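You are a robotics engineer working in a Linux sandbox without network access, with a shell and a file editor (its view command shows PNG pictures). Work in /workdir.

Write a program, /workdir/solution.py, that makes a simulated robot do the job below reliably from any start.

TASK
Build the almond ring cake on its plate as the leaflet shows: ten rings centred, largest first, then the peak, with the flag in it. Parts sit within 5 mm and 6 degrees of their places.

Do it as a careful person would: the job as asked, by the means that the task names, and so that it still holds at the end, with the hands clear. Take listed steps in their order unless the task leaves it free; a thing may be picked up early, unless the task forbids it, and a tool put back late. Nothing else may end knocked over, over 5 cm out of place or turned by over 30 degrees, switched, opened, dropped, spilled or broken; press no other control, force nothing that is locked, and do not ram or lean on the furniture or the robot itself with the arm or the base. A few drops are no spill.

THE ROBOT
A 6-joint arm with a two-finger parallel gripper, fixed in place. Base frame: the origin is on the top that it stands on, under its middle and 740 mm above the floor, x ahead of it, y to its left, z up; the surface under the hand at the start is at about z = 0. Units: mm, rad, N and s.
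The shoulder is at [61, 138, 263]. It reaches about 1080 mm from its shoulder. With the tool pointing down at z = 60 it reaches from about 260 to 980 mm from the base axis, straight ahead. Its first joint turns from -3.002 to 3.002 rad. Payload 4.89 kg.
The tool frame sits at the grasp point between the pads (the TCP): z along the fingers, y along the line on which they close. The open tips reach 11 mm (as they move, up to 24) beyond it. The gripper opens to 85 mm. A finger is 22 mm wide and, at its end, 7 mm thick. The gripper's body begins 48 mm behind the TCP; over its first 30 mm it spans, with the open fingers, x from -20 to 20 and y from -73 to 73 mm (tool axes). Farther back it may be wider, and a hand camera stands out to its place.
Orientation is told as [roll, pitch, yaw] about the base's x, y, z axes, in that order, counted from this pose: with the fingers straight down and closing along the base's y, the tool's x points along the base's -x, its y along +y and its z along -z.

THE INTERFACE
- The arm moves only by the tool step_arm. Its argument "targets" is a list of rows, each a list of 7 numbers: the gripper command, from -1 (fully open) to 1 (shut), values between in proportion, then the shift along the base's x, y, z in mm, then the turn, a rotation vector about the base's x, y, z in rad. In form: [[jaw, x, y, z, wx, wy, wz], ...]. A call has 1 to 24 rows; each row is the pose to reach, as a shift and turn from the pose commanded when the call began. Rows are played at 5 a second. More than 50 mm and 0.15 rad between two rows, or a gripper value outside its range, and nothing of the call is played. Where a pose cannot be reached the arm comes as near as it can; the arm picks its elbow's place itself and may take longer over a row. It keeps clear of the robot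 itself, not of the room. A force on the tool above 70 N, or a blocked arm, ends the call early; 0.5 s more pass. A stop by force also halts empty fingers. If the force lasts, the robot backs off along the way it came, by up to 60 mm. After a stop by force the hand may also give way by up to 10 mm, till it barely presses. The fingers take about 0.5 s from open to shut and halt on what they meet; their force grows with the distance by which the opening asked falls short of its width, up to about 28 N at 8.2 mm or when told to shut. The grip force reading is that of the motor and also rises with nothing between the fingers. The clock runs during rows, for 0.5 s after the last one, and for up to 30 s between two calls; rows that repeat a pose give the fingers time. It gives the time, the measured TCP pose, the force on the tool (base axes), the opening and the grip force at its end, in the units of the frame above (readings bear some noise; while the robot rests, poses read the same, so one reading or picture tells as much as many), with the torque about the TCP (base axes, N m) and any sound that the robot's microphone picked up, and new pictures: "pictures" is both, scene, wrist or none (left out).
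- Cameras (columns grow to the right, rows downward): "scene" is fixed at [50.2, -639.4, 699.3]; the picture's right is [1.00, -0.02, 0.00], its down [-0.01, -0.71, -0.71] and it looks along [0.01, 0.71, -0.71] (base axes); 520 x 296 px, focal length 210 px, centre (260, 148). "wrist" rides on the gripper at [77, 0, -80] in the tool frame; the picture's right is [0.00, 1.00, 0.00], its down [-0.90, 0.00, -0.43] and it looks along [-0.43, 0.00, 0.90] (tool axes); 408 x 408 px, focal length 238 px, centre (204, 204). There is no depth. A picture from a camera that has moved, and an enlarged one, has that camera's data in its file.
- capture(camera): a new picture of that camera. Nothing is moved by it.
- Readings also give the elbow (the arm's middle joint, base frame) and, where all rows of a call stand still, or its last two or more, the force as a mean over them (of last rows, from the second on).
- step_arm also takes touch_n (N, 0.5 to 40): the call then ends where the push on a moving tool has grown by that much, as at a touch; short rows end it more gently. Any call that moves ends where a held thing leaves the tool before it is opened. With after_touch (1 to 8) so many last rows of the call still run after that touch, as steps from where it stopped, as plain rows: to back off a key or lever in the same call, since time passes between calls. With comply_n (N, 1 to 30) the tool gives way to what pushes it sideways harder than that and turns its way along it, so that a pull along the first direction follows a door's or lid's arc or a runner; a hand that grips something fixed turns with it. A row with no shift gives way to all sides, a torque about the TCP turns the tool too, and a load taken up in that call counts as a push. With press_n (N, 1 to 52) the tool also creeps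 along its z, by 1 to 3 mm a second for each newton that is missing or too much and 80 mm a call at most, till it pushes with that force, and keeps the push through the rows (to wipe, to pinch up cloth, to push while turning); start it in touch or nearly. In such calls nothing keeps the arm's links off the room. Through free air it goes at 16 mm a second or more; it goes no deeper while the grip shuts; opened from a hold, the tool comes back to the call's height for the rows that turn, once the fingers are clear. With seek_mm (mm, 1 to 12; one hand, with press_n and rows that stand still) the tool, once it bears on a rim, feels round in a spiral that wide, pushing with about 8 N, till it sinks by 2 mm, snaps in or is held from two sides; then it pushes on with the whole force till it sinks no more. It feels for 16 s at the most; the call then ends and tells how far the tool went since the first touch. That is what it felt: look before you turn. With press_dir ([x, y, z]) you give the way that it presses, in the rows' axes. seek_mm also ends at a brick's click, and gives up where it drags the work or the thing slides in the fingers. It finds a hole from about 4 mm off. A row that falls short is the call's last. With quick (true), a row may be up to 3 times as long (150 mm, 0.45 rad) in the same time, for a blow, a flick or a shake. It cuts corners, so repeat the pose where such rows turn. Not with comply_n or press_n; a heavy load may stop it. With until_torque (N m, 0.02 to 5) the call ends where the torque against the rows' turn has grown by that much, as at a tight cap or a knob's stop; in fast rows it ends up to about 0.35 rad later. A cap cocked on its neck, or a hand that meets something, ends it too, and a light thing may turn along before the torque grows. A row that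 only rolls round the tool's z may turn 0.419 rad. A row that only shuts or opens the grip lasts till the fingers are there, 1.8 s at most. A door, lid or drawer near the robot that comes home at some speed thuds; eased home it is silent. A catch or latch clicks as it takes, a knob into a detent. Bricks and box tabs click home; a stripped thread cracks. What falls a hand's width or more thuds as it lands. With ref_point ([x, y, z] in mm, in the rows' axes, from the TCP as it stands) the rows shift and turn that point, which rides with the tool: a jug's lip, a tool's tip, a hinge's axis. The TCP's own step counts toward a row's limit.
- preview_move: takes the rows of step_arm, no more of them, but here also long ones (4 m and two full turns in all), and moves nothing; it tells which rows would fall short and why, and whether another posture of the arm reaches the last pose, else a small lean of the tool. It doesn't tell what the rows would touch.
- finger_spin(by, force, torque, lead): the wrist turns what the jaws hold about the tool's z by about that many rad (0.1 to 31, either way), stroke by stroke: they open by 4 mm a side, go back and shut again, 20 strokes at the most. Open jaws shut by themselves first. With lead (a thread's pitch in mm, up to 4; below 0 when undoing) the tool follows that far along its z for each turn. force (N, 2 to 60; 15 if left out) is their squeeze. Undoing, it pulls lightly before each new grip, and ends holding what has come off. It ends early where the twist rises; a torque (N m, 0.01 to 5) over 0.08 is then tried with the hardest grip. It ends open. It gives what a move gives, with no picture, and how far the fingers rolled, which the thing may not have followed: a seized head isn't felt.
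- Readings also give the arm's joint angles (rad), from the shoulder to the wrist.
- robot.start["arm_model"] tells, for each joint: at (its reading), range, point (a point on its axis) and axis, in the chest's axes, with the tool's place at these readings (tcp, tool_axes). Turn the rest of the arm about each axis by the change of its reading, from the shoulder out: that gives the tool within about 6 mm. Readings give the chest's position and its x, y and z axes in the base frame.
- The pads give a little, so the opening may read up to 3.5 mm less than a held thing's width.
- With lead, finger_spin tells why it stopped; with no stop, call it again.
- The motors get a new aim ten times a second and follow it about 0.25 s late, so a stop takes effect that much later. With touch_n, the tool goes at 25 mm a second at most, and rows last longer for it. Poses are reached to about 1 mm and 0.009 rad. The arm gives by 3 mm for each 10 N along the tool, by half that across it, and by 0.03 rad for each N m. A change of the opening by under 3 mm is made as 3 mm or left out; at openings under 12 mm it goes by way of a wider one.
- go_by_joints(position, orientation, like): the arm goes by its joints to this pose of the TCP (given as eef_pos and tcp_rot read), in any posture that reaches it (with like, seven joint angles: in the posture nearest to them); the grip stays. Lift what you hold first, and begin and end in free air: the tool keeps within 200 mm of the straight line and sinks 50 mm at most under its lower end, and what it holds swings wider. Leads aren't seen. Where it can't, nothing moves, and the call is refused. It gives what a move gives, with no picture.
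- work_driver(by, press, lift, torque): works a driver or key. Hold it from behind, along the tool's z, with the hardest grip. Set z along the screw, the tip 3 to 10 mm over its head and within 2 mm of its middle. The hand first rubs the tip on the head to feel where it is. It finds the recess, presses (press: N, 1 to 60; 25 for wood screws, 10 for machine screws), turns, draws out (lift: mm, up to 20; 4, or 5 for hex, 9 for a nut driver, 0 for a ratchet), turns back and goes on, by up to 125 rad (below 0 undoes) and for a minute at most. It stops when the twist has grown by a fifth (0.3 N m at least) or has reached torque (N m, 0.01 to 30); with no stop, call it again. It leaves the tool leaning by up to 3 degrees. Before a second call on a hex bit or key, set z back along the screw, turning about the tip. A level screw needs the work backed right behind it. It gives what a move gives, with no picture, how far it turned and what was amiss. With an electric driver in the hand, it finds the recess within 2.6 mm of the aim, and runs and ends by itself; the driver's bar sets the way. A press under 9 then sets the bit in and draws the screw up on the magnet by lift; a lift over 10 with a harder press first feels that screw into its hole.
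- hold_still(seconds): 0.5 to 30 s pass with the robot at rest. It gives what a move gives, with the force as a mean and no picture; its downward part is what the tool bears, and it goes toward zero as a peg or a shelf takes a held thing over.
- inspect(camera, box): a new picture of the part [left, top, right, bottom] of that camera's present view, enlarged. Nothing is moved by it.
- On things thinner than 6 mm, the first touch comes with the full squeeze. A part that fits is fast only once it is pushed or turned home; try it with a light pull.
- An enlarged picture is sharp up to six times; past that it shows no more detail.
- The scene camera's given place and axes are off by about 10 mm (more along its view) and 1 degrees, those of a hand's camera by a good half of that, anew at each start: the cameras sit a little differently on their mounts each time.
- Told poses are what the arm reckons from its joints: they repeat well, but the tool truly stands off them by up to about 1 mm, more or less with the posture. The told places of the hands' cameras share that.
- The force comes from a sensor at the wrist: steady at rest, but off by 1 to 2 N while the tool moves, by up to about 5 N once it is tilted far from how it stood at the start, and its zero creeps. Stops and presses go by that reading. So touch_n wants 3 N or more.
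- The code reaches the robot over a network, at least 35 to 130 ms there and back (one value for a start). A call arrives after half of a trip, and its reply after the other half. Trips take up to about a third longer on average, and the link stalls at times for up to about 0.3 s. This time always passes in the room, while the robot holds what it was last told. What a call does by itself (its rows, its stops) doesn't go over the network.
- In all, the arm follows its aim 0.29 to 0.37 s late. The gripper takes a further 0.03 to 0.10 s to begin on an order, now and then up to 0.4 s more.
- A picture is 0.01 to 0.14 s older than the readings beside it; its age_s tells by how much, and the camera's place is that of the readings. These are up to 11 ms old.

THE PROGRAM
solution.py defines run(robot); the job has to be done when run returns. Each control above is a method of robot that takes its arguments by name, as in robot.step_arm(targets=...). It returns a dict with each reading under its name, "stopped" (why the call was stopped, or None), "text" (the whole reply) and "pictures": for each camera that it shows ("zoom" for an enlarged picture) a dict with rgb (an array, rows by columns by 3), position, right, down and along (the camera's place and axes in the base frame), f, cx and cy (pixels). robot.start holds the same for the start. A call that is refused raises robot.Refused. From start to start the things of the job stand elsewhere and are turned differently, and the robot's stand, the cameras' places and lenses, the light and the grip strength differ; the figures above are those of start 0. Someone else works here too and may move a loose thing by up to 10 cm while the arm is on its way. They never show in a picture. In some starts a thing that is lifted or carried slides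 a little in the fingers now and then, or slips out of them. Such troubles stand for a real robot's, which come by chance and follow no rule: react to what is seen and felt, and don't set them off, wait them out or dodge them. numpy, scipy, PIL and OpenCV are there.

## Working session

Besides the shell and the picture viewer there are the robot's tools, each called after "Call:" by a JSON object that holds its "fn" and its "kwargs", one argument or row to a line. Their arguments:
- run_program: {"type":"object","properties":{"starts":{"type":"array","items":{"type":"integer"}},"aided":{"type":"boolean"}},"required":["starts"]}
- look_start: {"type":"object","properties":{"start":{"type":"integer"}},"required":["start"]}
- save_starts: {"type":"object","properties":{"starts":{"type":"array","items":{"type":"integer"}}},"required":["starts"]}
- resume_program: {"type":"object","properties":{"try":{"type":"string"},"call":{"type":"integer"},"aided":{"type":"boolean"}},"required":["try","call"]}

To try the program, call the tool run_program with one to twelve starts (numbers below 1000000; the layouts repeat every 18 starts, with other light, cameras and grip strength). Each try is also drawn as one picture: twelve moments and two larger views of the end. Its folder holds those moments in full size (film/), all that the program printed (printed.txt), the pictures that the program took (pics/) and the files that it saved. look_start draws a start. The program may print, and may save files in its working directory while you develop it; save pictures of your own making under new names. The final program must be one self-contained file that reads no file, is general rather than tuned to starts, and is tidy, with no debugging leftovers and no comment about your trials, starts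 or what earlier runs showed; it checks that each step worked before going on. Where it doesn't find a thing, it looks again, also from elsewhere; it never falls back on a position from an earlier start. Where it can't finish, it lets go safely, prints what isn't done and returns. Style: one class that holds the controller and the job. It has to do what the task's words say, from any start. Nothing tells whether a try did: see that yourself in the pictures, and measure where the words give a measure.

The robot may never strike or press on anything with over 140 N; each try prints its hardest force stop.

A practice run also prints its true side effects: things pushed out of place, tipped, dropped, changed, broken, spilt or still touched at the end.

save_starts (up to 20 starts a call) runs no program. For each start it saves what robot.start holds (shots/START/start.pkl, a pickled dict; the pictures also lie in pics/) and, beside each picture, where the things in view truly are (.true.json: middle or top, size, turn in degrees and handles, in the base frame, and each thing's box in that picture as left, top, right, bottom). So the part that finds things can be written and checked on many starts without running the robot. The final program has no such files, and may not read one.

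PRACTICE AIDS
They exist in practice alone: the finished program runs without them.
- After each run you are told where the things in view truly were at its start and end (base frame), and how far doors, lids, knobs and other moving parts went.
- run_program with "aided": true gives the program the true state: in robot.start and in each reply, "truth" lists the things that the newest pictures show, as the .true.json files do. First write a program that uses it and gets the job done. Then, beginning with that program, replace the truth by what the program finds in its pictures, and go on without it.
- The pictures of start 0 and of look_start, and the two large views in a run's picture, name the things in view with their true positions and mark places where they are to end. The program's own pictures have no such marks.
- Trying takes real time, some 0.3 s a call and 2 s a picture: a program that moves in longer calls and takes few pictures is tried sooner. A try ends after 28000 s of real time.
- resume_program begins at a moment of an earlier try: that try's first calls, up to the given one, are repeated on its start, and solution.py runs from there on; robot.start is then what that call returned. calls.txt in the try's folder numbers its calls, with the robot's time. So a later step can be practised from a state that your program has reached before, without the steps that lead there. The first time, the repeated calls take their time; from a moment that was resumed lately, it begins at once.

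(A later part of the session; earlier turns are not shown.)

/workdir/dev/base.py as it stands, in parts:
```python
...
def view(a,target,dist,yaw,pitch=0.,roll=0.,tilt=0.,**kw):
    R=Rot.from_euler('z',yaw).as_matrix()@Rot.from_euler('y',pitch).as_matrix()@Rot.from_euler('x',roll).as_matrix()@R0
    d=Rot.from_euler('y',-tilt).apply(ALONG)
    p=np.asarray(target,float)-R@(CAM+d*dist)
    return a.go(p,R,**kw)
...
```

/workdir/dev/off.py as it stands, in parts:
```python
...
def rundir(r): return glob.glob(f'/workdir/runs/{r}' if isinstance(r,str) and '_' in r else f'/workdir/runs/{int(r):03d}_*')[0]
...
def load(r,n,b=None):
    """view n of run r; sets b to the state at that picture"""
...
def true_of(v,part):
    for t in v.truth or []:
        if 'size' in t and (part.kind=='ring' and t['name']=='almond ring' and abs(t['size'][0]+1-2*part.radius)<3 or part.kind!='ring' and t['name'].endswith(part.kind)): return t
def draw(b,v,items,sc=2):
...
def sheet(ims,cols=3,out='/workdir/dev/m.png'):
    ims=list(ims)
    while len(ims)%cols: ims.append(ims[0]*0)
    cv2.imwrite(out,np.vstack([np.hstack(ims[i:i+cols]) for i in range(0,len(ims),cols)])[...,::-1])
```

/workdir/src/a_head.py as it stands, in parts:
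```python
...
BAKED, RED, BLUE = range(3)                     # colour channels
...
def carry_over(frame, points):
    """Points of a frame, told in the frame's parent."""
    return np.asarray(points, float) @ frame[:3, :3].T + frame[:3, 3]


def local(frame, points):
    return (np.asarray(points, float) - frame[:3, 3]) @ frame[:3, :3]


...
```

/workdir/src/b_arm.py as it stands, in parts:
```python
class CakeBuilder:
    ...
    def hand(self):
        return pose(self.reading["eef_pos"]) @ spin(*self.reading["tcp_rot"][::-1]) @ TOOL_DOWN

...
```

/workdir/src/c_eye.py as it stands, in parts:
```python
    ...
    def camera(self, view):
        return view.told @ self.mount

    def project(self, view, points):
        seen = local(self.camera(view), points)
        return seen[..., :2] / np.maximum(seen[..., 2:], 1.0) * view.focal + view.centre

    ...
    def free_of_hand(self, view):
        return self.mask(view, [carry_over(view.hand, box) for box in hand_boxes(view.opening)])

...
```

```bash
cd /workdir; for f in dev/mk.sh dev/ed.py dev/p.sh dev/log.py dev/off.py dev/plan.py dev/base.py; do echo "#### $f"; cat $f; done; ls dev runs
```

```text
#### dev/mk.sh
#!/bin/bash
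# mk.sh [final | RUN CALL]
cd /workdir
cat src/a_head.py > solution.py; printf '\n\n' >> solution.py; cat src/b_arm.py >> solution.py; printf '\n' >> solution.py; cat src/c_eye.py src/d_job.py >> solution.py
[ "$1" = final ] || cat dev/log.py >> solution.py
if [ -n "$2" ]; then echo "STATE = '$(base64 -w0 runs/$1/s$(printf %04d $2).pkl)'" >> solution.py; fi
python -c "import ast;ast.parse(open('solution.py').read())"
#### dev/ed.py
A,B,C,D,L='/workdir/src/a_head.py','/workdir/src/b_arm.py','/workdir/src/c_eye.py','/workdir/src/d_job.py','/workdir/dev/log.py'
def sub(path, old, new):
    s=open(path).read()
    assert s.count(old)==1, (path, s.count(old), old)
    open(path,'w').write(s.replace(old,new))
def method(path, name, new):
    """replace a whole method"""
    import re
    s=open(path).read()
    i=s.index(f'    def {name}(')
    m=re.search(r'\n(    def |    @|    # ---|\ndef |\nclass )',s[i+5:])
    j=i+5+m.start()+1 if m else len(s)
    open(path,'w').write(s[:i]+(new.strip('\n')+'\n'+('\n' if m else '') if new else '')+s[j:])
#### dev/p.sh
#!/bin/bash
# brief log of a run
cd /workdir; for d in runs/$(printf %03d $((10#$1)))_*; do echo "== $d"; cut -c1-${W:-175} $d/printed.txt | grep -v "${2:-squeeze\|hold same\|  grip \|  lower left [-0-1]\.[0-9] F [^s]*$}"; done
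#### dev/log.py


# ---------------------------------------------------------------- development logging
import pickle, time, traceback
np.set_printoptions(precision=1, suppress=True, linewidth=200)


class Logged(CakeBuilder):
    count = 0
    truth = None

    def say(self, *a):
        print(f"[{self.reading['clock']:.0f}s p{self.count} c{self.robot.calls}]", *a)

    def snap(self):
        o = self.robot.capture(camera="wrist")
        self.truth = o.get("truth")
        pic = o["pictures"]["wrist"]
        self.count += 1
        state = dict(pic=pic, reading={k: v for k, v in self.reading.items() if k not in ("pictures",)}, truth=self.truth,
                     gains=self.gains, least=self.least_swing, mount=self.mount, leaflet=self.leaflet, level=self.level, hold=self.hold, opening=self.opening,
                     held=None if self.held is None else self.held.name, snags=self.snags,
                     poses=[p.pose for p in [self.plate] + self.parts])
        pickle.dump(state, open(f"v{self.count:03d}.pkl", "wb"))
        return self.make_view(pic)

    def true_of(self, part):
        for t in self.truth or []:
            if "size" not in t:
                continue
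            if (part.kind == "ring" and t["name"] == "almond ring" and abs(t["size"][0] + 1 - 2 * part.radius) < 3
                    or part.kind != "ring" and t["name"].endswith(part.kind)):
                return t

    def vs(self, part, frame):
        if frame is None:
            return "none"
        mid = {"ring": (0, 0, 8), "peak": (0, 0, 12.5), "flag": (14.35, 0, 6.75), "plate": (0, 0, -15)}[part.kind]
        c = carry_over(frame, mid)
        t = self.true_of(part)
        s = f"{c} t{np.degrees(tilt_of(frame)):.1f}"
        if t:
            s += f" err{c - t['centre']} T{t['tilt']}"
        return s

    def fit(self, part, views, *a):
        self.last_fit = super().fit(part, views, *a)
        self.fits.append(self.last_fit)
        return self.last_fit

    fits = []

    def best(self, part):
        f = max(self.fits, key=lambda f: f.share)
        return f"n{len(self.fits)} share {f.share:.2f}/{f.seen} {self.vs(part, f.pose)}"

    def survey(self):
        t = time.process_time()
        super().survey()
        self.say("survey", f"{time.process_time() - t:.0f}s", "mount", self.mount[:3, 3], cv2.Rodrigues(self.mount[:3, :3])[0].ravel() * 1000,
                 "plate", self.vs(self.plate, self.plate.pose), "leaflet", None if self.leaflet is None else carry_over(self.leaflet, [0, 100, 0]),
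                 "missing", [p.name for p in self.parts if p.pose is None])

    def close_look(self, part, yaw):
        self.fits = []
        self.noted = False
        ok = super().close_look(part, yaw)
        if not self.noted:
            self.note(part)
        if not ok:
            self.say("  close look FAILED", part.name)
        return ok

    def note(self, part):
        self.noted = True
        self.say("look", part.name, self.best(part), "seat-off", part.pose[:3, 3] - self.seat(part) if self.on_plate(part) else "")

    def check_neighbours(self, part, views):
        self.note(part)
        super().check_neighbours(part, views)

    def choose_grip(self, part):
        g = super().choose_grip(part)
        self.say("  grip", part.name, f"cost {g.cost:.1f}", "angles", self.posture(g.hand[None]).angles[0] * 57.3, f"room {self.clearance([g.hand], g.opening, True)[0]:.0f}")
        return g

    def measure_hold(self, view):
        self.fits = []
        r = super().measure_hold(view)
        self.say("  hold", "SLID" if r else "same", self.best(self.held), "| believed", self.vs(self.held, self.hand @ self.hold).split(" t")[-1], "F", self.reading["gripper_force"])
        return r

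    def shift_leaflet(self, by):
        self.say("shift leaflet", f"{by:.0f}", self.leaf())
        r = super().shift_leaflet(by)
        self.say("shifted", self.leaf())
        return r

    KEEP = ("opening mount hand_in_camera gains leaflet leaflet_home least_swing level tries cake_in_doubt hold snags first_places count").split()

    def advance(self):
        state = {k: getattr(self, k) for k in self.KEEP}
        state.update(poses=[p.pose for p in [self.plate] + self.parts], held=self.held and self.held.name, calls=self.robot.calls)
        pickle.dump(state, open(f"s{self.robot.calls:04d}.pkl", "wb"))
        super().advance()

    def restore(self, state):
        for k in self.KEEP:
            if k in state:
                setattr(self, k, state[k])
        for p, frame in zip([self.plate] + self.parts, state["poses"]):
            p.pose = frame
        self.held = next((p for p in self.parts if p.name == state["held"]), None)
        self.robot.calls = state["calls"]
        self.survey = lambda: None

    def verdict(self):
        truth = self.robot.capture(camera="scene").get("truth")
        if not truth:
            return
        self.truth = truth
        plate = self.true_of(self.plate)
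        out = []
        for p in self.parts:
            t = self.true_of(p)
            if t is None:
                out.append("?")
                continue
            c = np.array(t["centre"]) - np.array(plate["centre"])
            if p.kind == "flag":
                c[:2] -= 14.35 * np.array([np.cos(np.radians(t["yaw"])), np.sin(np.radians(t["yaw"]))])
            out.append(f"{np.hypot(*c[:2]):.0f}/{c[2] - 15 - p.seat - {'ring': 8, 'peak': 12.5, 'flag': 6.75}[p.kind]:.0f}/{t['tilt']}")
        print("TRUE off/z/tilt", " ".join(out))

    def leaf(self):
        c = carry_over(self.leaflet, [0, 96.5, 133])
        s = f"{c} {np.degrees(np.arctan2(self.leaflet[1, 0], self.leaflet[0, 0])):.1f} limit {self.least_swing:.2f}"
        for t in self.robot.capture(camera="scene").get("truth") or []:
            if "leaflet" in t["name"]:
                s += f" true {t['centre']} {t['yaw']} {t['tilt']}"
        return s

    def inspect_cake(self):
        self.fits = []
        level = self.level
        super().inspect_cake()
        self.say("inspect", level, "->", self.level, " ".join(f"{f.share:.2f}/{f.seen}" for f in self.fits[len(self.fits) - level:]))
        self.say("   offs", " ".join(f"{np.linalg.norm((p.pose[:3, 3] - self.seat(p))[:2]):.1f}" for p in self.parts[:level]))

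    def lower(self, goal, step):
        r = super().lower(goal, step)
        self.say("  lower", f"left {r:.1f}", "F", self.reading["contact_force"], (self.reading["stopped"] or "")[:40])
        return r

    def squeeze(self, part, width):
        c = self.robot.calls
        super().squeeze(part, width)
        self.say("  squeeze", f"w{width:.1f} asked {self.opening:.1f}", self.reading["opening"], self.reading["gripper_force"], "calls", self.robot.calls - c)

    def lose(self):
        self.say("  LOST", self.held.name, self.reading["eef_pos"], self.reading["stopped"], self.reading.get("sound"), self.reading["opening"])
        super().lose()


class Counting:
    def __init__(self, robot):
        self._r, self.calls = robot, 0

    def __getattr__(self, name):
        value = getattr(self._r, name)
        if name in ("step_arm", "capture", "inspect", "hold_still", "go_by_joints", "preview_move"):
            def call(**kw):
                self.calls += 1
                return value(**kw)
            return call
        return value


STATE = None


def run(robot):
    b = Logged(Counting(robot))
    if STATE:
        import base64
        b.restore(pickle.loads(base64.b64decode(STATE)))
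    try:
        b.work()
    except Exception:
        traceback.print_exc(file=__import__("sys").stdout)
    b.say("END level", b.level, f"cpu {time.process_time():.0f}")
    b.verdict()
#### dev/off.py
import sys,pickle,json,time,numpy as np,cv2,glob,os
exec(open('/workdir/src/a_head.py').read()+open('/workdir/src/b_arm.py').read()+open('/workdir/src/c_eye.py').read()+open('/workdir/src/d_job.py').read())
np.set_printoptions(precision=1,suppress=True,linewidth=180)
def rundir(r): return glob.glob(f'/workdir/runs/{r}' if isinstance(r,str) and '_' in r else f'/workdir/runs/{int(r):03d}_*')[0]
def builder(s=0):
    return CakeBuilder(Record(start=pickle.load(open(f'/workdir/shots/{s if os.path.exists(f"/workdir/shots/{s}") else s%18}/start.pkl','rb'))))
def load(r,n,b=None):
    """view n of run r; sets b to the state at that picture"""
    st=pickle.load(open(f'{rundir(r)}/v{n:03d}.pkl','rb'))
    b=b or builder(int(rundir(r).split('start')[-1]))
    b.reading=st['reading']; b.gains=st.get('gains',b.gains); b.least_swing=st.get('least',-np.pi); b.mount=st['mount']; b.leaflet=st['leaflet']; b.level=st['level']; b.hold=st['hold']; b.opening=st['opening']; b.snags=st['snags']
    for p,T in zip([b.plate]+b.parts,st['poses']): p.pose=T
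    b.held=next((p for p in b.parts if p.name==st['held']),None)
    v=b.make_view(st['pic']); v.rgb=st['pic']['rgb']; v.truth=st['truth']; v.n=n
    return b,v
def true_of(v,part):
    for t in v.truth or []:
        if 'size' in t and (part.kind=='ring' and t['name']=='almond ring' and abs(t['size'][0]+1-2*part.radius)<3 or part.kind!='ring' and t['name'].endswith(part.kind)): return t
def draw(b,v,items,sc=2):
    im=cv2.resize(v.rgb,None,fx=sc,fy=sc,interpolation=cv2.INTER_CUBIC)
    for part,T in items:
        if T is None: continue
        X,N,ch=outline(part,local(T,b.camera(v)[:3,3]))
        for u in (b.project(v,carry_over(T,X))+.5)*sc:
            if abs(u).max()<5000: cv2.circle(im,(int(u[0]),int(u[1])),1,(0,0,255),-1)
        e=b.edges(v,part,T,2.); ok=abs(b.misses(e,T))<0.45+0.6*e.pixel
        for u,k in zip((b.project(v,e.places)+.5)*sc,ok): cv2.circle(im,(int(u[0]),int(u[1])),1,(0,255,0) if k else (255,0,255),-1)
    cv2.putText(im,str(v.n),(3,14),0,0.5,(255,0,0),2)
    return im
def sheet(ims,cols=3,out='/workdir/dev/m.png'):
    ims=list(ims)
    while len(ims)%cols: ims.append(ims[0]*0)
    cv2.imwrite(out,np.vstack([np.hstack(ims[i:i+cols]) for i in range(0,len(ims),cols)])[...,::-1])
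#### dev/plan.py
exec(open('/workdir/dev/off.py').read()); exec(open('/workdir/dev/lay.py').read())
class Fake(CakeBuilder):
    """no robot: moves happen at once"""
    n=0
    @property
    def hand(self): return self.h if hasattr(self,'h') else CakeBuilder.hand.fget(self)
    def play(self,hands,touch=None):
        hands=list(hands); P=self.posture(np.array(hands))
        if not P.able.all(): print('   UNABLE rows',(~P.able).sum(),P.angles[~P.able][0],self.least_swing,np.array(hands)[~P.able][0,:3,3])
        self.h=hands[-1]; return False
    def set_opening(self,o,rows=2): self.opening=o
    def snap(self): self.n+=1; return None
    def recheck_leaflet(self,v,s): pass
def true_poses(b,s):
    T=layout(s)
    for p in [b.plate]+b.parts:
        t=next((t for k,t in T.items() if k[0]==p.kind and (p.kind!='ring' or abs(k[1]+1-2*p.radius)<3)),None)
        if t is None: continue
        c=np.array(t['centre'])
        if p.kind=='plate': p.pose=pose((*c[:2],30))
        elif p.kind=='flag': p.t=t
        else: p.pose=pose(c-(0,0,8 if p.kind=='ring' else 13))
    t=[v for k,v in T.items() if k[0]=='leaflet'][0]
    return pose((*t['centre'][:2],0))@spin(np.radians(t['yaw']))@pose((0,-96.5,0))
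if __name__=='__main__':
  for s in map(int,sys.argv[1:]):
    b=Fake(Record(start=pickle.load(open(f'/workdir/shots/{s}/start.pkl','rb'))))
    b.rise(max(SAFE_HEIGHT-b.hand[2,3],1),40)
    out=f'{s}: ahead {len(b.overview(AHEAD))}'
    Lf=true_poses(b,s); b.note_leaflet(Lf); b.leaflet_home=Lf
    m=b.plate.pose[:3,3]
    out+=f' limit {b.least_swing:.2f} cal {len(b.look(*[(m+(0,a,0),d,y,l,sd) for a,d,y,l,sd in CALIBRATION]))}'
    v=b.make_room(); out+=f' by {local(Lf,b.leaflet[:3,3])[0]:.0f} views {len(v)}+{len(b.overview(TO_THE_RIGHT))} |'
    for p in b.parts[:-1]:
        if p.pose is None: out+=' ?'; p.pose=pose(b.seat(p)); b.level+=1; continue
        n1=len(b.look(*[(p.pose[:3,3],150+1.5*p.radius,0,0,sd) for sd in (.5,0)]))
        try:
            g=b.choose_grip(p); b.opening=g.opening; b.travel(pose(HOVER*UP)@g.hand); b.h=pose(LIFT*UP)@g.hand
            b.held,b.hold=p,np.linalg.inv(g.hand)@p.pose
            goal=b.setting(pose(b.seat(p)),b.hold); b.travel(pose(APPROACH*UP)@goal)
            out+=f' {g.cost:.1f}'
        except Exception as e: out+=f' [{e}]'
        b.held=None; p.pose=pose(b.seat(p)); b.level+=1; b.opening=85; b.h=pose(30*UP)@b.h
        n2=len(b.look(*[(p.pose[:3,3],150+1.5*p.radius,0,0,sd) for sd in (.6,0,-.6)]))
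        if (n1,n2)!=(2,3): out+=f'({n1},{n2})'
    out+=f' insp {len(b.look(*[(m+90*UP,300,*a) for a in ALL_SIDES]))}'
    b.put_leaflet_back(); out+=f' back {local(Lf,b.leaflet[:3,3])[0]:.0f}'
    print(out,flush=True)
#### dev/base.py
import numpy as np, cv2, pickle
from scipy.spatial.transform import Rotation as Rot
R0=np.diag([-1.,1.,-1.])
def rpy(r): return Rot.from_euler('xyz',r).as_matrix()@R0
def down(yaw,pitch=0.): return Rot.from_euler('z',yaw).as_matrix()@Rot.from_euler('y',pitch).as_matrix()@R0
class Arm:
    def __init__(s,robot):
        s.r=robot; s.last=robot.start; s.p=np.array(robot.start['eef_pos'],float); s.R=rpy(robot.start['tcp_rot']); s.jaw=-1.; s.n=0
    def go(s,p=None,R=None,jaw=None,step=40,rstep=0.12,hold=1,**kw):
        p=s.p if p is None else np.array(p,float); R=s.R if R is None else R
        if jaw is not None: s.jaw=jaw
        while True:
            d=p-s.p; w=Rot.from_matrix(R@s.R.T).as_rotvec()
            n=int(max(1,np.ceil(np.linalg.norm(d)/step),np.ceil(np.linalg.norm(w)/rstep)))
            m=min(n,24-hold)
            rows=[[s.jaw,*(d*(i+1)/n),*(w*(i+1)/n)] for i in range(m)]
            rows+= [rows[-1]]*hold
            o=s.r.step_arm(targets=[[float(v) for v in r] for r in rows],**kw); s.last=o
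            if o['stopped']:
                s.p=np.array(o['eef_pos'],float); s.R=rpy(o['tcp_rot']); return o
            s.p=s.p+d*m/n; s.R=Rot.from_rotvec(w*m/n).as_matrix()@s.R
            if m==n: return o
    def snap(s,name,cam='wrist',box=None):
        o=s.r.capture(camera=cam) if box is None else s.r.inspect(camera=cam,box=[int(b) for b in box])
        pic=o['pictures'][cam if box is None else 'zoom']
        pickle.dump({'pic':pic,'o':{k:v for k,v in o.items() if k!='pictures'},'p':s.p,'R':s.R},open(f'{name}.pkl','wb'))
        cv2.imwrite(f'{name}.png',pic['rgb'][:,:,::-1])
        return pic
def proj(pic,X):
    d=np.asarray(X,float)-pic['position']
    z=d@pic['along']
    return np.stack([pic['cx']+pic['f']*(d@pic['right'])/z,pic['cy']+pic['f']*(d@pic['down'])/z],-1)
def jaw(w): return 1-2*w/85.
def show(o,tag=''):
    print(tag,o['clock'],o['eef_pos'],o['tcp_rot'],'F',o['contact_force'],'M',o['moment'],'open',o['opening'],o['gripper_force'],(o['stopped'] or '')[:60],o.get('sound') or '')
def tru(robot,size,cam='wrist'):
    o=robot.capture(camera=cam)
    t=[t for t in o['truth'] if t.get('size',[0])[0]==size]
    print('   truth',[(x['centre'],x['yaw'],x['tilt'],x['foot_top_z']) for x in t])
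    return np.array(t[0]['centre']) if t else None
CAM=np.array([77.,0,-80]); ALONG=np.array([-0.4292,0,0.9032])
def view(a,target,dist,yaw,pitch=0.,roll=0.,tilt=0.,**kw):
    R=Rot.from_euler('z',yaw).as_matrix()@Rot.from_euler('y',pitch).as_matrix()@Rot.from_euler('x',roll).as_matrix()@R0
    d=Rot.from_euler('y',-tilt).apply(ALONG)
    p=np.asarray(target,float)-R@(CAM+d*dist)
    return a.go(p,R,**kw)
def zoom(a,name,X,half):
    pic=a.snap(name); u=proj(pic,X); return a.snap(name+'z',box=[u[0]-half,u[1]-half,u[0]+half,u[1]+half])
dev:
base.py
c0.npy
cal1.py
carve.py
ed.py
keep_solution.py
last.sh
lay.py
leaf.py
leaf2.py
log.py
m.png
m2.png
meas.py
mk.sh
mont.py
off.py
ov.py
p.sh
plan.py
sc0.png
sc1.png
show.py
squash.py
sup.py
t1.py
t2.py
t3.py
t_mask.py
wr0.png
wr1.png

runs:
002_start1
003_start0
004_start0
005_start0
006_start0
007_start0
008_start0
009_start0
009_start1
009_start10
010_start0
011_start0
012_start0
013_start0
014_start10
015_start13
016_start13
017_start13
018_start1
019_start13
021_start13
022_start13
```

```bash
cd /workdir; dev/p.sh 22 | tail -75; tail -5 runs/022_start13/calls.txt | cut -c1-200; ls runs/022_start13 | grep '^s0'
```

```text
== runs/022_start13
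[48s p12 c27] shift leaflet 126 [344.1 160.  133. ] 50.0 limit -0.67 true [337.0, 158.0, 133.0] 51.0 0
[96s p16 c47] shifted [425.2 256.5 133. ] 50.0 limit -3.14 true [419.0, 253.0, 133.0] 50.0 0
[108s p19 c53] survey 9s mount [-0.6 -1.6  0.1] [-2.3  2.8 -6.5] plate [547.5  11.9  15. ] t0.0 err[-0.5 -0.1  0. ] T0 leaflet [422.5 258.7   0. ] missing []
[120s p21 c57] look 140 mm ring n1 share 0.88/384 [ 360.  -384.3   15.8] t0.4 err[-0.  -0.3 -0.2] T0 seat-off 
[134s p23 c66]   hold SLID n19 share 0.69/90 [ 471.8 -148.1   38.1] t2.3 err[-0.2 -0.1 -1.9] T6 | believed 2.3 err[-0.3  0.5 -1.7] T6 F 4.6
[155s p27 c77] look 140 mm ring n1 share 0.89/576 [546.8  11.5  38.5] t0.1 err[-0.2 -0.5  0.5] T0 seat-off [-0.6 -0.4  0.5]
[164s p29 c81] look 130 mm ring n1 share 0.85/384 [969.1 152.7  15.2] t0.2 err[ 0.1 -0.3 -0.8] T0 seat-off 
[180s p31 c90]   hold SLID n19 share 0.86/85 [709.9  65.7  43.3] t1.8 err[-1.1 -0.3  0.3] T4 | believed 1.8 err[-0.4 -0.3  0.6] T4 F 5.0
[186s p32 c93]   lower left -0.0 F [-0.1, 0.0, -0.3] 
[200s p35 c101] look 130 mm ring n1 share 0.92/439 [547.6  12.4  53.8] t0.2 err[-0.4 -0.6 -0.2] T0 seat-off [ 0.1  0.4 -0.2]
[212s p37 c106] look 120 mm ring n1 share 0.87/384 [ 286.3 -229.7   15.3] t0.2 err[ 0.3  0.3 -0.7] T0 seat-off 
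[223s p39 c113]   hold SLID n1 share 0.91/75 [ 423.8 -101.2   47.8] t0.3 err[-0.2 -0.2  0.8] T0 | believed 0.3 err[0.1 0.2 0.9] T0 F 7.4
[244s p43 c124] look 120 mm ring n1 share 0.93/382 [548.1  11.6  69.9] t0.5 err[ 0.1 -0.4 -0.1] T0 seat-off [ 0.6 -0.3 -0.1]
[254s p45 c129] look 110 mm ring n1 share 0.87/384 [ 579.  -226.8   15.2] t0.3 err[ 0.   0.2 -0.8] T0 seat-off 
[259s p46 c132]   lower left -0.0 F [-0.5, -0.4, 0.8] 
[290s p51 c151] look 110 mm ring n1 share 0.95/337 [547.8  11.1  86. ] t0.3 err[-0.2  0.1  0. ] T0 seat-off [ 0.3 -0.9  0. ]
[297s p53 c155] look 100 mm ring n1 share 0.85/384 [806.5  37.7  15.4] t0.5 err[-0.5  0.7 -0.6] T0 seat-off 
[302s p54 c158]   lower left -0.0 F [0.0, -0.1, 0.3] 
[310s p55 c164]   hold SLID n1 share 0.94/117 [704.4  27.5  43.6] t1.0 err[-0.6 -0.5  0.6] T2 | believed 1.0 err[-1.  -0.3  0.8] T2 F 4.5
[330s p59 c175] look 100 mm ring n1 share 0.98/291 [547.6  12.2 102.1] t0.6 err[-0.4 -0.8  0.1] T0 seat-off [0.1 0.3 0.1]
[337s p61 c179] look 90 mm ring n1 share 0.85/384 [787.3 330.9  15.2] t0.5 err[-0.7 -0.1 -0.8] T0 seat-off 
[352s p63 c188]   hold SLID n1 share 0.88/110 [638.2 133.1  47.7] t0.6 err[-0.8  0.1 -0.3] T0 | believed 0.6 err[-0.9  0.4 -0.2] T0 F 5.1
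[371s p67 c199] look 90 mm ring n1 share 0.98/275 [547.9  11.9 118.2] t0.6 err[-0.1 -0.1  0.2] T0 seat-off [ 0.4 -0.   0.2]
[378s p69 c203] look 80 mm ring n1 share 0.85/288 [773.9 173.2  15.4] t0.7 err[-0.1  0.2 -0.6] T0 seat-off 
[412s p75 c223] look 80 mm ring n1 share 0.91/194 [548.2  12.3 134.2] t2.2 err[ 0.2 -0.7  0.2] T0 seat-off [0.4 0.4 0.2]
[422s p77 c228] look 70 mm ring n1 share 0.83/288 [ 436.8 -260.    15.5] t1.1 err[-0.2 -0.  -0.5] T0 seat-off 
[427s p78 c231]   lower left -0.2 F [-0.1, 0.1, 0.4] 
[436s p80 c237]   hold SLID n1 share 0.91/57 [549.7  11.3 171.7] t2.1 err[ 1.7 -0.7 -0.3] T1 | believed 2.1 err[ 1.6 -0.3 -0.2] T1 F 4.4
[441s p81 c240]   lower left -0.1 F [-0.4, -0.1, -0.1] 
[455s p84 c248] look 70 mm ring n1 share 0.99/146 [545.8  11.7 149.9] t5.4 err[ 0.8 -0.3 -0.1] T0 seat-off [-2.4 -0.1 -0.1]
[461s p85 c251]   lower left -0.1 F [-0.1, 0.6, 0.3] 
[485s p90 c267] look 70 mm ring n1 share 0.93/152 [547.   11.6 149.8] t0.5 err[-0.  -0.4 -0.2] T0 seat-off [-0.5 -0.2 -0.3]
[496s p92 c272] look 60 mm ring n1 share 0.80/287 [370.3 -98.8  15.4] t1.0 err[-0.7  0.2 -0.6] T0 seat-off 
[501s p93 c275]   lower left -0.6 F [-0.6, 0.1, 0.2] 
[512s p95 c282]   lower left -0.0 F [-0.2, 0.7, -0.2] 
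[526s p98 c290] look 60 mm ring n1 share 0.91/151 [548.3  11.3 166. ] t6.7 err[0.3 0.3 0. ] T0 seat-off [-0.1 -1.   0.1]
[534s p99 c293]   lower left -0.0 F [-0.5, 0.8, 0.9] 
[539s p100 c298]   hold SLID n1 share 0.84/55 [549.4  11.6 196. ] t3.5 err[ 2.4  0.6 -1. ] T0 | believed 3.5 err[ 2.2  0.9 -0.6] T0 F 5.1
[542s p101 c300]   hold SLID n19 share 0.86/44 [550.9  10.7 185.2] t1.0 err[ 4.9 -1.3 -3.8] T4 | believed 1.0 err[ 5.1 -1.  -3.9] T4 F 5.2
[546s p102 c303]   lower left -0.2 F [-0.1, 0.3, 0.0] 
[560s p105 c311] look 60 mm ring n1 share 0.99/145 [543.7  11.9 166.2] t11.1 err[ 1.7 -1.1  0.2] T0 seat-off [-5.3  0.1  0.4]
[567s p106 c314]   lower left -0.5 F [-0.6, 0.7, 0.7] 
[570s p107 c317]   hold SLID n19 share 0.80/33 [547.2  10.7 194.5] t8.7 err[ 5.2 -1.3 -3.5] T0 | believed 8.7 err[ 5.2 -1.3 -3.2] T0 F 4.4
[589s p111 c328] look 60 mm ring n1 share 0.97/146 [544.   12.4 166. ] t9.8 err[ 1.  -0.6  0. ] T0 seat-off [-4.9  0.5  0.1]
[595s p112 c331]   lower left -0.2 F [-0.7, 0.7, 0.4] 
[603s p114 c337]   lower left -0.4 F [-0.3, 0.1, -0.2] 
[617s p117 c345] look 60 mm ring n26 share 0.89/105 [553.5  19.1 150.8] t4.8 err[-0.5  0.1  0.8] T0 seat-off [  5.1   5.3 -11.3]
[625s p118 c348]   lower left -0.2 F [-0.9, -0.1, 0.8] 
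[636s p118 c356]   LOST 60 mm ring [552.9, 21.5, 188.4] stopped in row 3: the held thing left the tool; the commanded pose is now the measured one None 52.4
Trying again: the 60 mm ring slipped out of the fingers.
[650s p121 c363] look 60 mm ring n19 share 0.37/202 [718.  101.8  12.1] t11.9 err[ 159.    89.8 -136.9] T0 seat-off [   4.8    4.9 -150. ]
[650s p121 c363]   close look FAILED 60 mm ring
[666s p125 c371] look 60 mm ring n13 share 0.40/25 [517.9  40.   35.5] t3.0 err[ -41.1   28.  -113.5] T0 seat-off 
[666s p125 c371]   close look FAILED 60 mm ring
[712s p136 c394] look 60 mm ring n11 share 0.31/144 [718.1 104.3   5. ] t14.9 err[ 159.1   92.3 -144. ] T0 seat-off 
[712s p136 c394]   close look FAILED 60 mm ring
[712s p136 c394]   close look FAILED 60 mm ring
[756s p145 c415] look 60 mm ring n17 share 0.43/187 [452.1  91.1  18.7] t19.7 err[-106.9   79.1 -130.3] T0 seat-off 
[756s p145 c415]   close look FAILED 60 mm ring
[797s p154 c435] look 60 mm ring n18 share 0.67/109 [451.4  92.9  22.4] t29.4 err[-107.6   80.9 -126.6] T0 seat-off 
[819s p158 c444] inspect 8 -> 8 0.58/149 0.47/59 0.39/67 0.63/68 0.65/71 0.62/77 0.57/84 0.68/238
[819s p158 c444]    offs 0.7 0.5 0.9 0.8 0.3 0.4 0.6 0.5
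[828s p160 c448] look 60 mm ring n17 share 0.66/108 [451.7  92.4  23.5] t29.9 err[-107.3   80.4 -125.5] T0 seat-off 
s0053.pkl
s0071.pkl
s0077.pkl
s0095.pkl
s0101.pkl
s0118.pkl
s0124.pkl
s0145.pkl
s0151.pkl
s0169.pkl
s0175.pkl
s0193.pkl
s0199.pkl
s0217.pkl
s0223.pkl
s0242.pkl
s0261.pkl
s0267.pkl
s0284.pkl
s0305.pkl
s0322.pkl
s0339.pkl
s0357.pkl
s0444.pkltail: cannot open 'runs/022_start13/calls.txt' for reading: No such file or directory
```

```bash
cd /workdir; cat > dev/t4.py <<'E'
exec(open('/workdir/dev/off.py').read())
ims=[]
for n in (115,116,117,155,156,157,158,159,160):
    b,v=load('022_start13',n)
    ims.append(draw(b,v,[],sc=1))
    print(n,[(t['name'],t['size'],t['centre'],t['tilt']) for t in v.truth if 'size' in t and 'ring' in t['name'] and t['size'][0]<75])
sheet(ims)
E
python dev/t4.py
```

```text
115 [('almond ring', [69.0, 69.0, 16.0], [460.0, 94.0, 8.0], 180), ('almond ring', [59.0, 59.0, 16.0], [554.0, 19.0, 150.0], 0), ('almond ring', [48.0, 48.0, 16.0], [714.0, 99.0, 16.0], 0)]
116 [('almond ring', [69.0, 69.0, 16.0], [460.0, 94.0, 8.0], 180), ('almond ring', [59.0, 59.0, 16.0], [554.0, 19.0, 150.0], 0), ('almond ring', [48.0, 48.0, 16.0], [714.0, 99.0, 16.0], 0)]
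117 [('almond ring', [69.0, 69.0, 16.0], [460.0, 94.0, 8.0], 180), ('almond ring', [59.0, 59.0, 16.0], [554.0, 19.0, 150.0], 0), ('almond ring', [48.0, 48.0, 16.0], [714.0, 99.0, 16.0], 0)]
155 [('almond ring', [69.0, 69.0, 16.0], [460.0, 94.0, 8.0], 180), ('almond ring', [59.0, 59.0, 16.0], [559.0, 12.0, 149.0], 0), ('almond ring', [48.0, 48.0, 16.0], [714.0, 99.0, 16.0], 0)]
156 [('almond ring', [69.0, 69.0, 16.0], [460.0, 94.0, 8.0], 180), ('almond ring', [59.0, 59.0, 16.0], [559.0, 12.0, 149.0], 0), ('almond ring', [48.0, 48.0, 16.0], [714.0, 99.0, 16.0], 0)]
157 [('almond ring', [69.0, 69.0, 16.0], [460.0, 94.0, 8.0], 180), ('almond ring', [59.0, 59.0, 16.0], [559.0, 12.0, 149.0], 0), ('almond ring', [48.0, 48.0, 16.0], [714.0, 99.0, 16.0], 0)]
158 [('almond ring', [69.0, 69.0, 16.0], [460.0, 94.0, 8.0], 180), ('almond ring', [59.0, 59.0, 16.0], [559.0, 12.0, 149.0], 0), ('almond ring', [48.0, 48.0, 16.0], [714.0, 99.0, 16.0], 0)]
159 [('almond ring', [69.0, 69.0, 16.0], [460.0, 94.0, 8.0], 180), ('almond ring', [59.0, 59.0, 16.0], [559.0, 12.0, 149.0], 0), ('almond ring', [48.0, 48.0, 16.0], [714.0, 99.0, 16.0], 0)]
160 [('almond ring', [69.0, 69.0, 16.0], [460.0, 94.0, 8.0], 180), ('almond ring', [59.0, 59.0, 16.0], [559.0, 12.0, 149.0], 0), ('almond ring', [48.0, 48.0, 16.0], [714.0, 99.0, 16.0], 0)]
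```

View /workdir/dev/m.png

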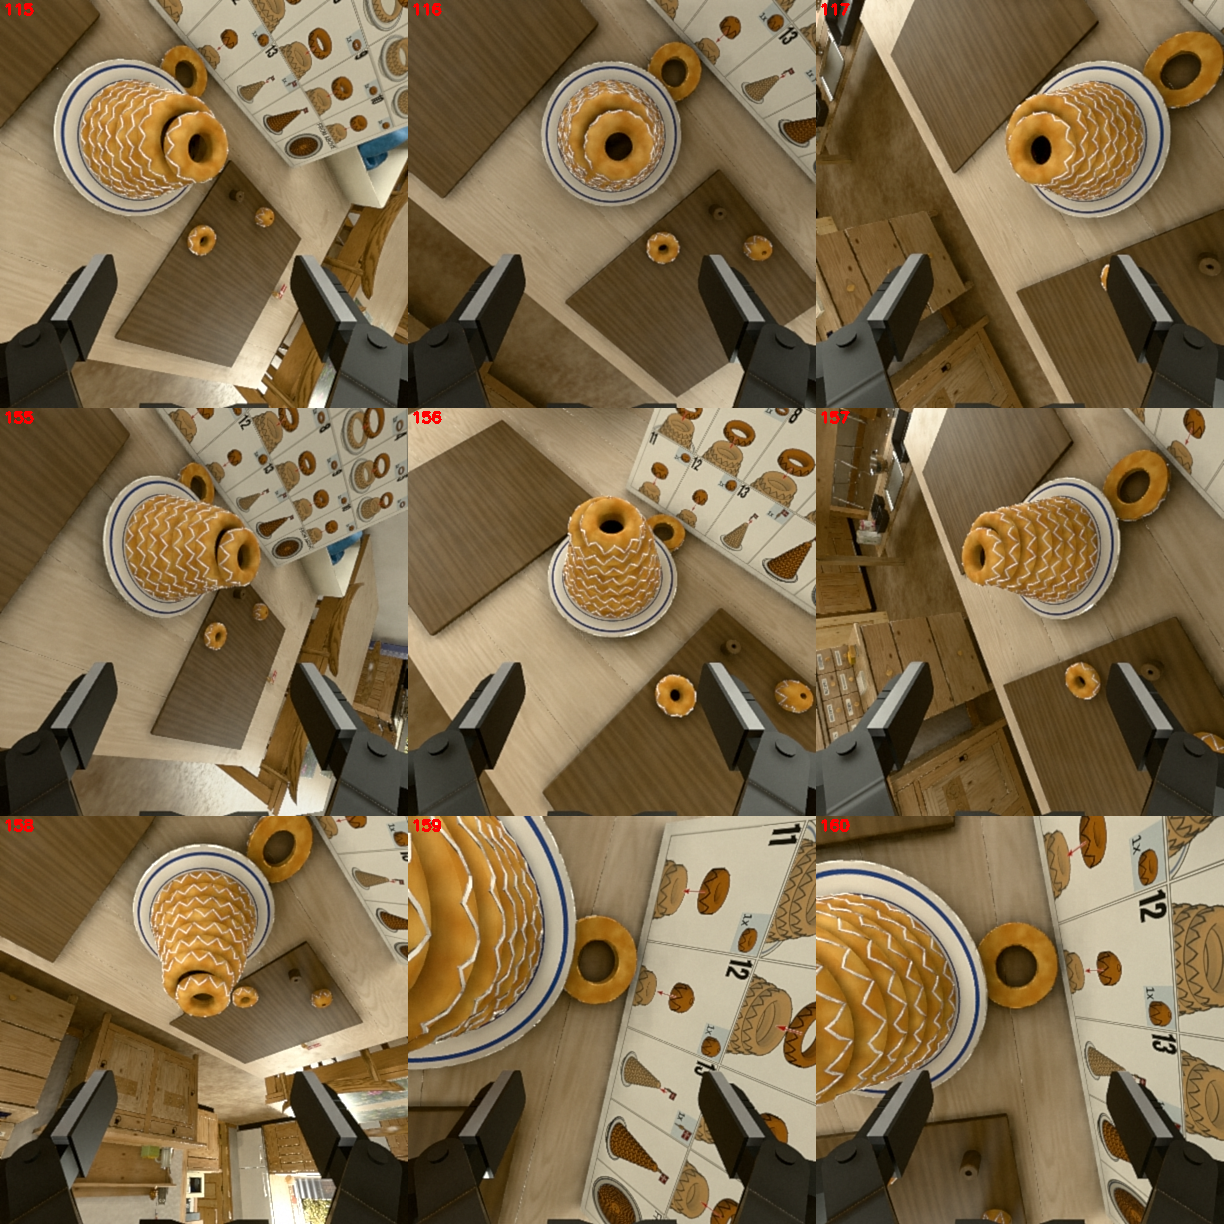

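```bash
cd /workdir; cat > dev/t4.py <<'E'
exec(open('/workdir/dev/off.py').read())
ims=[]
for n in (100,101,102,106,107,108,112,113,114):
    b,v=load('022_start13',n)
    ims.append(draw(b,v,[],sc=1))
    print(n,v.hand[:3,3],b.reading['clock'],b.reading['tcp_rot'],[(t['size'][0],t['centre'],t['tilt']) for t in v.truth if 'size' in t and 'ring' in t['name'] and 55<t['size'][0]<85])
sheet(ims)
E
python dev/t4.py; sed -n '/c328/,/c345/p' runs/022_start13/printed.txt | cut -c1-220; ls runs/*/calls.txt; grep -l . runs/01[0-9]*/printed.txt | head -20
```

```text
100 [549.3  11.7 211. ] 539.1 [0.0, 0.119, 0.351] [(79.0, [548.0, 12.0, 134.0], 0), (69.0, [548.0, 12.0, 150.0], 0), (59.0, [547.0, 11.0, 197.0], 0)]
101 [546.9  11.4 202.9] 541.9 [0.0, 0.057, -0.18] [(79.0, [548.0, 12.0, 134.0], 0), (69.0, [548.0, 12.0, 150.0], 0), (59.0, [546.0, 12.0, 189.0], 4)]
102 [543.1  12.5 205.5] 543.8 [0.003, 0.037, -0.173] [(79.0, [548.0, 12.0, 134.0], 0), (69.0, [548.0, 12.0, 150.0], 0), (59.0, [542.0, 13.0, 191.0], 5)]
106 [546.   11.4 220.1] 563.9 [-0.016, 0.19, -0.177] [(79.0, [548.0, 12.0, 134.0], 0), (69.0, [548.0, 12.0, 150.0], 0), (59.0, [542.0, 13.0, 166.0], 0)]
107 [546.2  11.2 210.8] 569.8 [-0.016, 0.19, -0.177] [(79.0, [548.0, 12.0, 134.0], 0), (69.0, [548.0, 12.0, 150.0], 0), (59.0, [542.0, 12.0, 198.0], 0)]
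108 [543.3  12.2 203.7] 572.0 [0.002, 0.042, -0.172] [(79.0, [548.0, 12.0, 134.0], 0), (69.0, [548.0, 12.0, 150.0], 0), (59.0, [542.0, 13.0, 190.0], 9)]
112 [545.9  11.7 219.3] 592.3 [-0.016, 0.168, -0.171] [(79.0, [548.0, 12.0, 134.0], 0), (69.0, [547.0, 12.0, 150.0], 0), (59.0, [543.0, 13.0, 166.0], 0)]
113 [545.7  11.8 211.1] 598.3 [-0.018, 0.178, -0.182] [(79.0, [547.0, 13.0, 134.0], 0), (69.0, [460.0, 94.0, 8.0], 180), (59.0, [544.0, 12.0, 206.0], 15)]
114 [547.4  11.8 200.3] 600.5 [-0.002, -0.003, -0.17] [(79.0, [547.0, 13.0, 134.0], 0), (69.0, [460.0, 94.0, 8.0], 180), (59.0, [547.0, 12.0, 195.0], 21)]
[589s p111 c328] look 60 mm ring n1 share 0.97/146 [544.   12.4 166. ] t9.8 err[ 1.  -0.6  0. ] T0 seat-off [-4.9  0.5  0.1]
[589s p111 c328]   grip 60 mm ring cost 0.0 angles [-13.8   9.6  -1.6   3.8] room 42
[595s p112 c331]   lower left -0.2 F [-0.7, 0.7, 0.4] 
[597s p112 c332]   squeeze w60.0 asked 56.6 58.5 5.6 calls 1
[598s p113 c334]   hold same n19 share 0.48/63 [547.4  12.  200.7] t8.8 err[ 3.4 -0.  -5.3] T15 | believed 10.3 err[-0.3  0.2 -7.2] T15 F 5.9
[600s p114 c336]   hold same n19 share 0.49/78 [553.5  11.4 189.4] t15.7 err[ 6.5 -0.6 -5.6] T21 | believed 0.2 err[ 0.3  0.  -7. ] T21 F 6.0
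[603s p114 c337]   lower left -0.4 F [-0.3, 0.1, -0.2] 
[617s p117 c345] look 60 mm ring n26 share 0.89/105 [553.5  19.1 150.8] t4.8 err[-0.5  0.1  0.8] T0 seat-off [  5.1   5.3 -11.3]
runs/003_start0/calls.txt
runs/004_start0/calls.txt
runs/005_start0/calls.txt
runs/006_start0/calls.txt
runs/007_start0/calls.txt
runs/008_start0/calls.txt
runs/009_start0/calls.txt
runs/009_start1/calls.txt
runs/009_start10/calls.txt
runs/010_start0/calls.txt
runs/011_start0/calls.txt
runs/012_start0/calls.txt
runs/013_start0/calls.txt
runs/015_start13/calls.txt
runs/016_start13/calls.txt
runs/017_start13/calls.txt
runs/018_start1/calls.txt
runs/019_start13/calls.txt
runs/021_start13/calls.txt
runs/010_start0/printed.txt
runs/011_start0/printed.txt
runs/012_start0/printed.txt
runs/013_start0/printed.txt
runs/015_start13/printed.txt
runs/016_start13/printed.txt
runs/017_start13/printed.txt
runs/018_start1/printed.txt
runs/019_start13/printed.txt
```

View /workdir/dev/m.png

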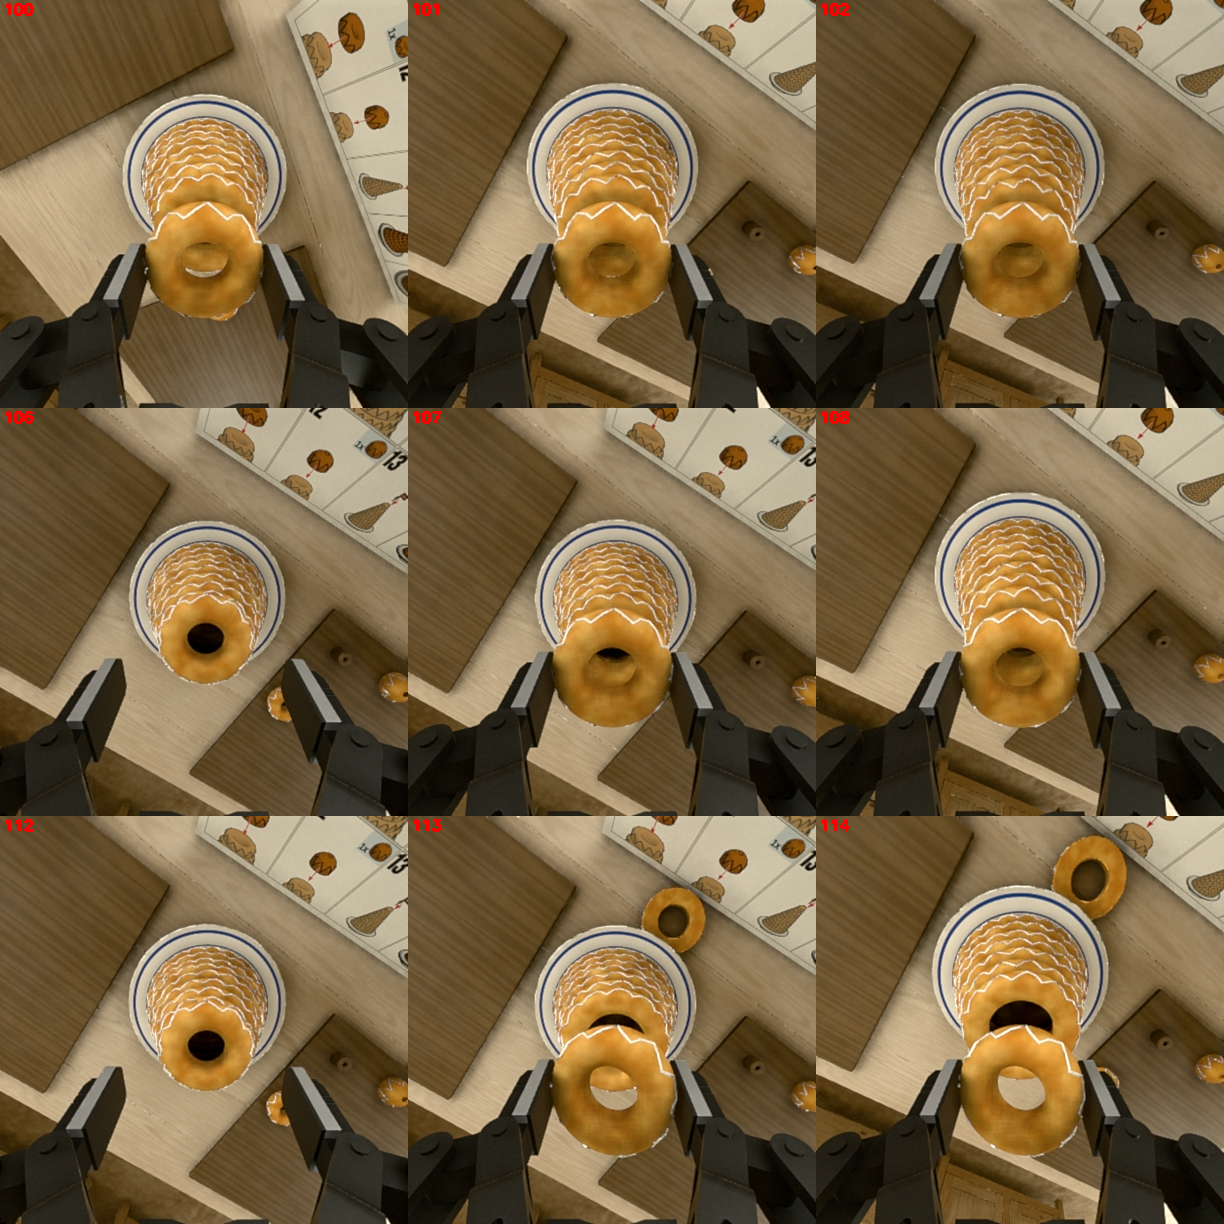

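```bash
cd /workdir; cat > dev/t5.py <<'E'
exec(open('/workdir/dev/off.py').read())
def skin(b,view,part):
    frame=view.hand@b.hold
    cover=np.zeros(view.red.shape,np.float32)
    centres=carry_over(frame,part.body[:,:3]); depth=local(b.camera(view),centres)[:,2]
    for px,r in zip(b.project(view,centres),np.maximum(part.body[:,3]-1.0,1)*view.focal/np.maximum(depth,30)):
        cv2.circle(cover,(int(px[0]),int(px[1])),int(r),1,-1)
    return (cover*b.free_of_hand(view))>0
def tex(view):
    t=view.colours[...,BAKED]/(view.red+20)
    return cv2.GaussianBlur(t,(0,0),1.2)-cv2.GaussianBlur(t,(0,0),4)
run=sys.argv[1]
prev=None; ims=[]
for n in range(1,len(glob.glob(rundir(run)+'/v*.pkl'))+1):
    b,v=load(run,n)
    if b.held is None: prev=None; continue
    t=true_of(v,b.held); c=local(v.hand,t['centre']) if t else None
    if prev is not None:
        m=skin(b,v,b.held); m=cv2.erode(m.astype(np.uint8),np.ones((5,5)))>0
        x,y=tex(prev[0])[m],tex(v)[m]
        print(n,b.held.name,'dtrue',c-prev[1],'tilt',prev[2],t['tilt'],f'corr {np.corrcoef(x,y)[0,1]:.2f}',m.sum())
        im=v.rgb.copy(); im[~m]//=2; ims.append(im[100:,54:354])
    prev=(v,c,t['tilt'])
sheet(ims[:15],5)
E
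python dev/t5.py 022_start13
```

```text
24 140 mm ring dtrue [-0.  -0.3  0.7] tilt 6 5 corr 0.96 8512
32 130 mm ring dtrue [-0.2  0.6 -0.6] tilt 4 3 corr 0.96 8982
40 120 mm ring dtrue [-0.6  0.  -0.7] tilt 0 0 corr 0.97 9738
48 110 mm ring dtrue [-0.  -0.5  0.3] tilt 0 1 corr 0.98 9209
56 100 mm ring dtrue [-0.3  0.3 -0.7] tilt 2 1 corr 0.98 7665
64 90 mm ring dtrue [-0.   0.8  0.3] tilt 0 1 corr 0.96 6989
72 80 mm ring dtrue [ 0.3 -0.1 -0.1] tilt 0 1 corr 0.97 6047
80 70 mm ring dtrue [-0.5 -0.1 -0.1] tilt 0 1 corr 0.99 7208
81 70 mm ring dtrue [ 0.1  0.2 -0.1] tilt 1 2 corr 0.98 6939
87 70 mm ring dtrue [-0.   0.2  0.3] tilt 0 6 corr 0.92 7124
95 60 mm ring dtrue [-0.6 -0.3 -0.5] tilt 0 1 corr 0.99 5677
101 60 mm ring dtrue [-0.6  0.2 -0.3] tilt 0 4 corr 0.94 5567
102 60 mm ring dtrue [ 0.5 -0.1  0.6] tilt 4 5 corr 0.96 5195
108 60 mm ring dtrue [-0.9  0.2  0.4] tilt 0 9 corr 0.55 5290
114 60 mm ring dtrue [-0.3  0.1 -0. ] tilt 15 21 corr 0.99 5658
```

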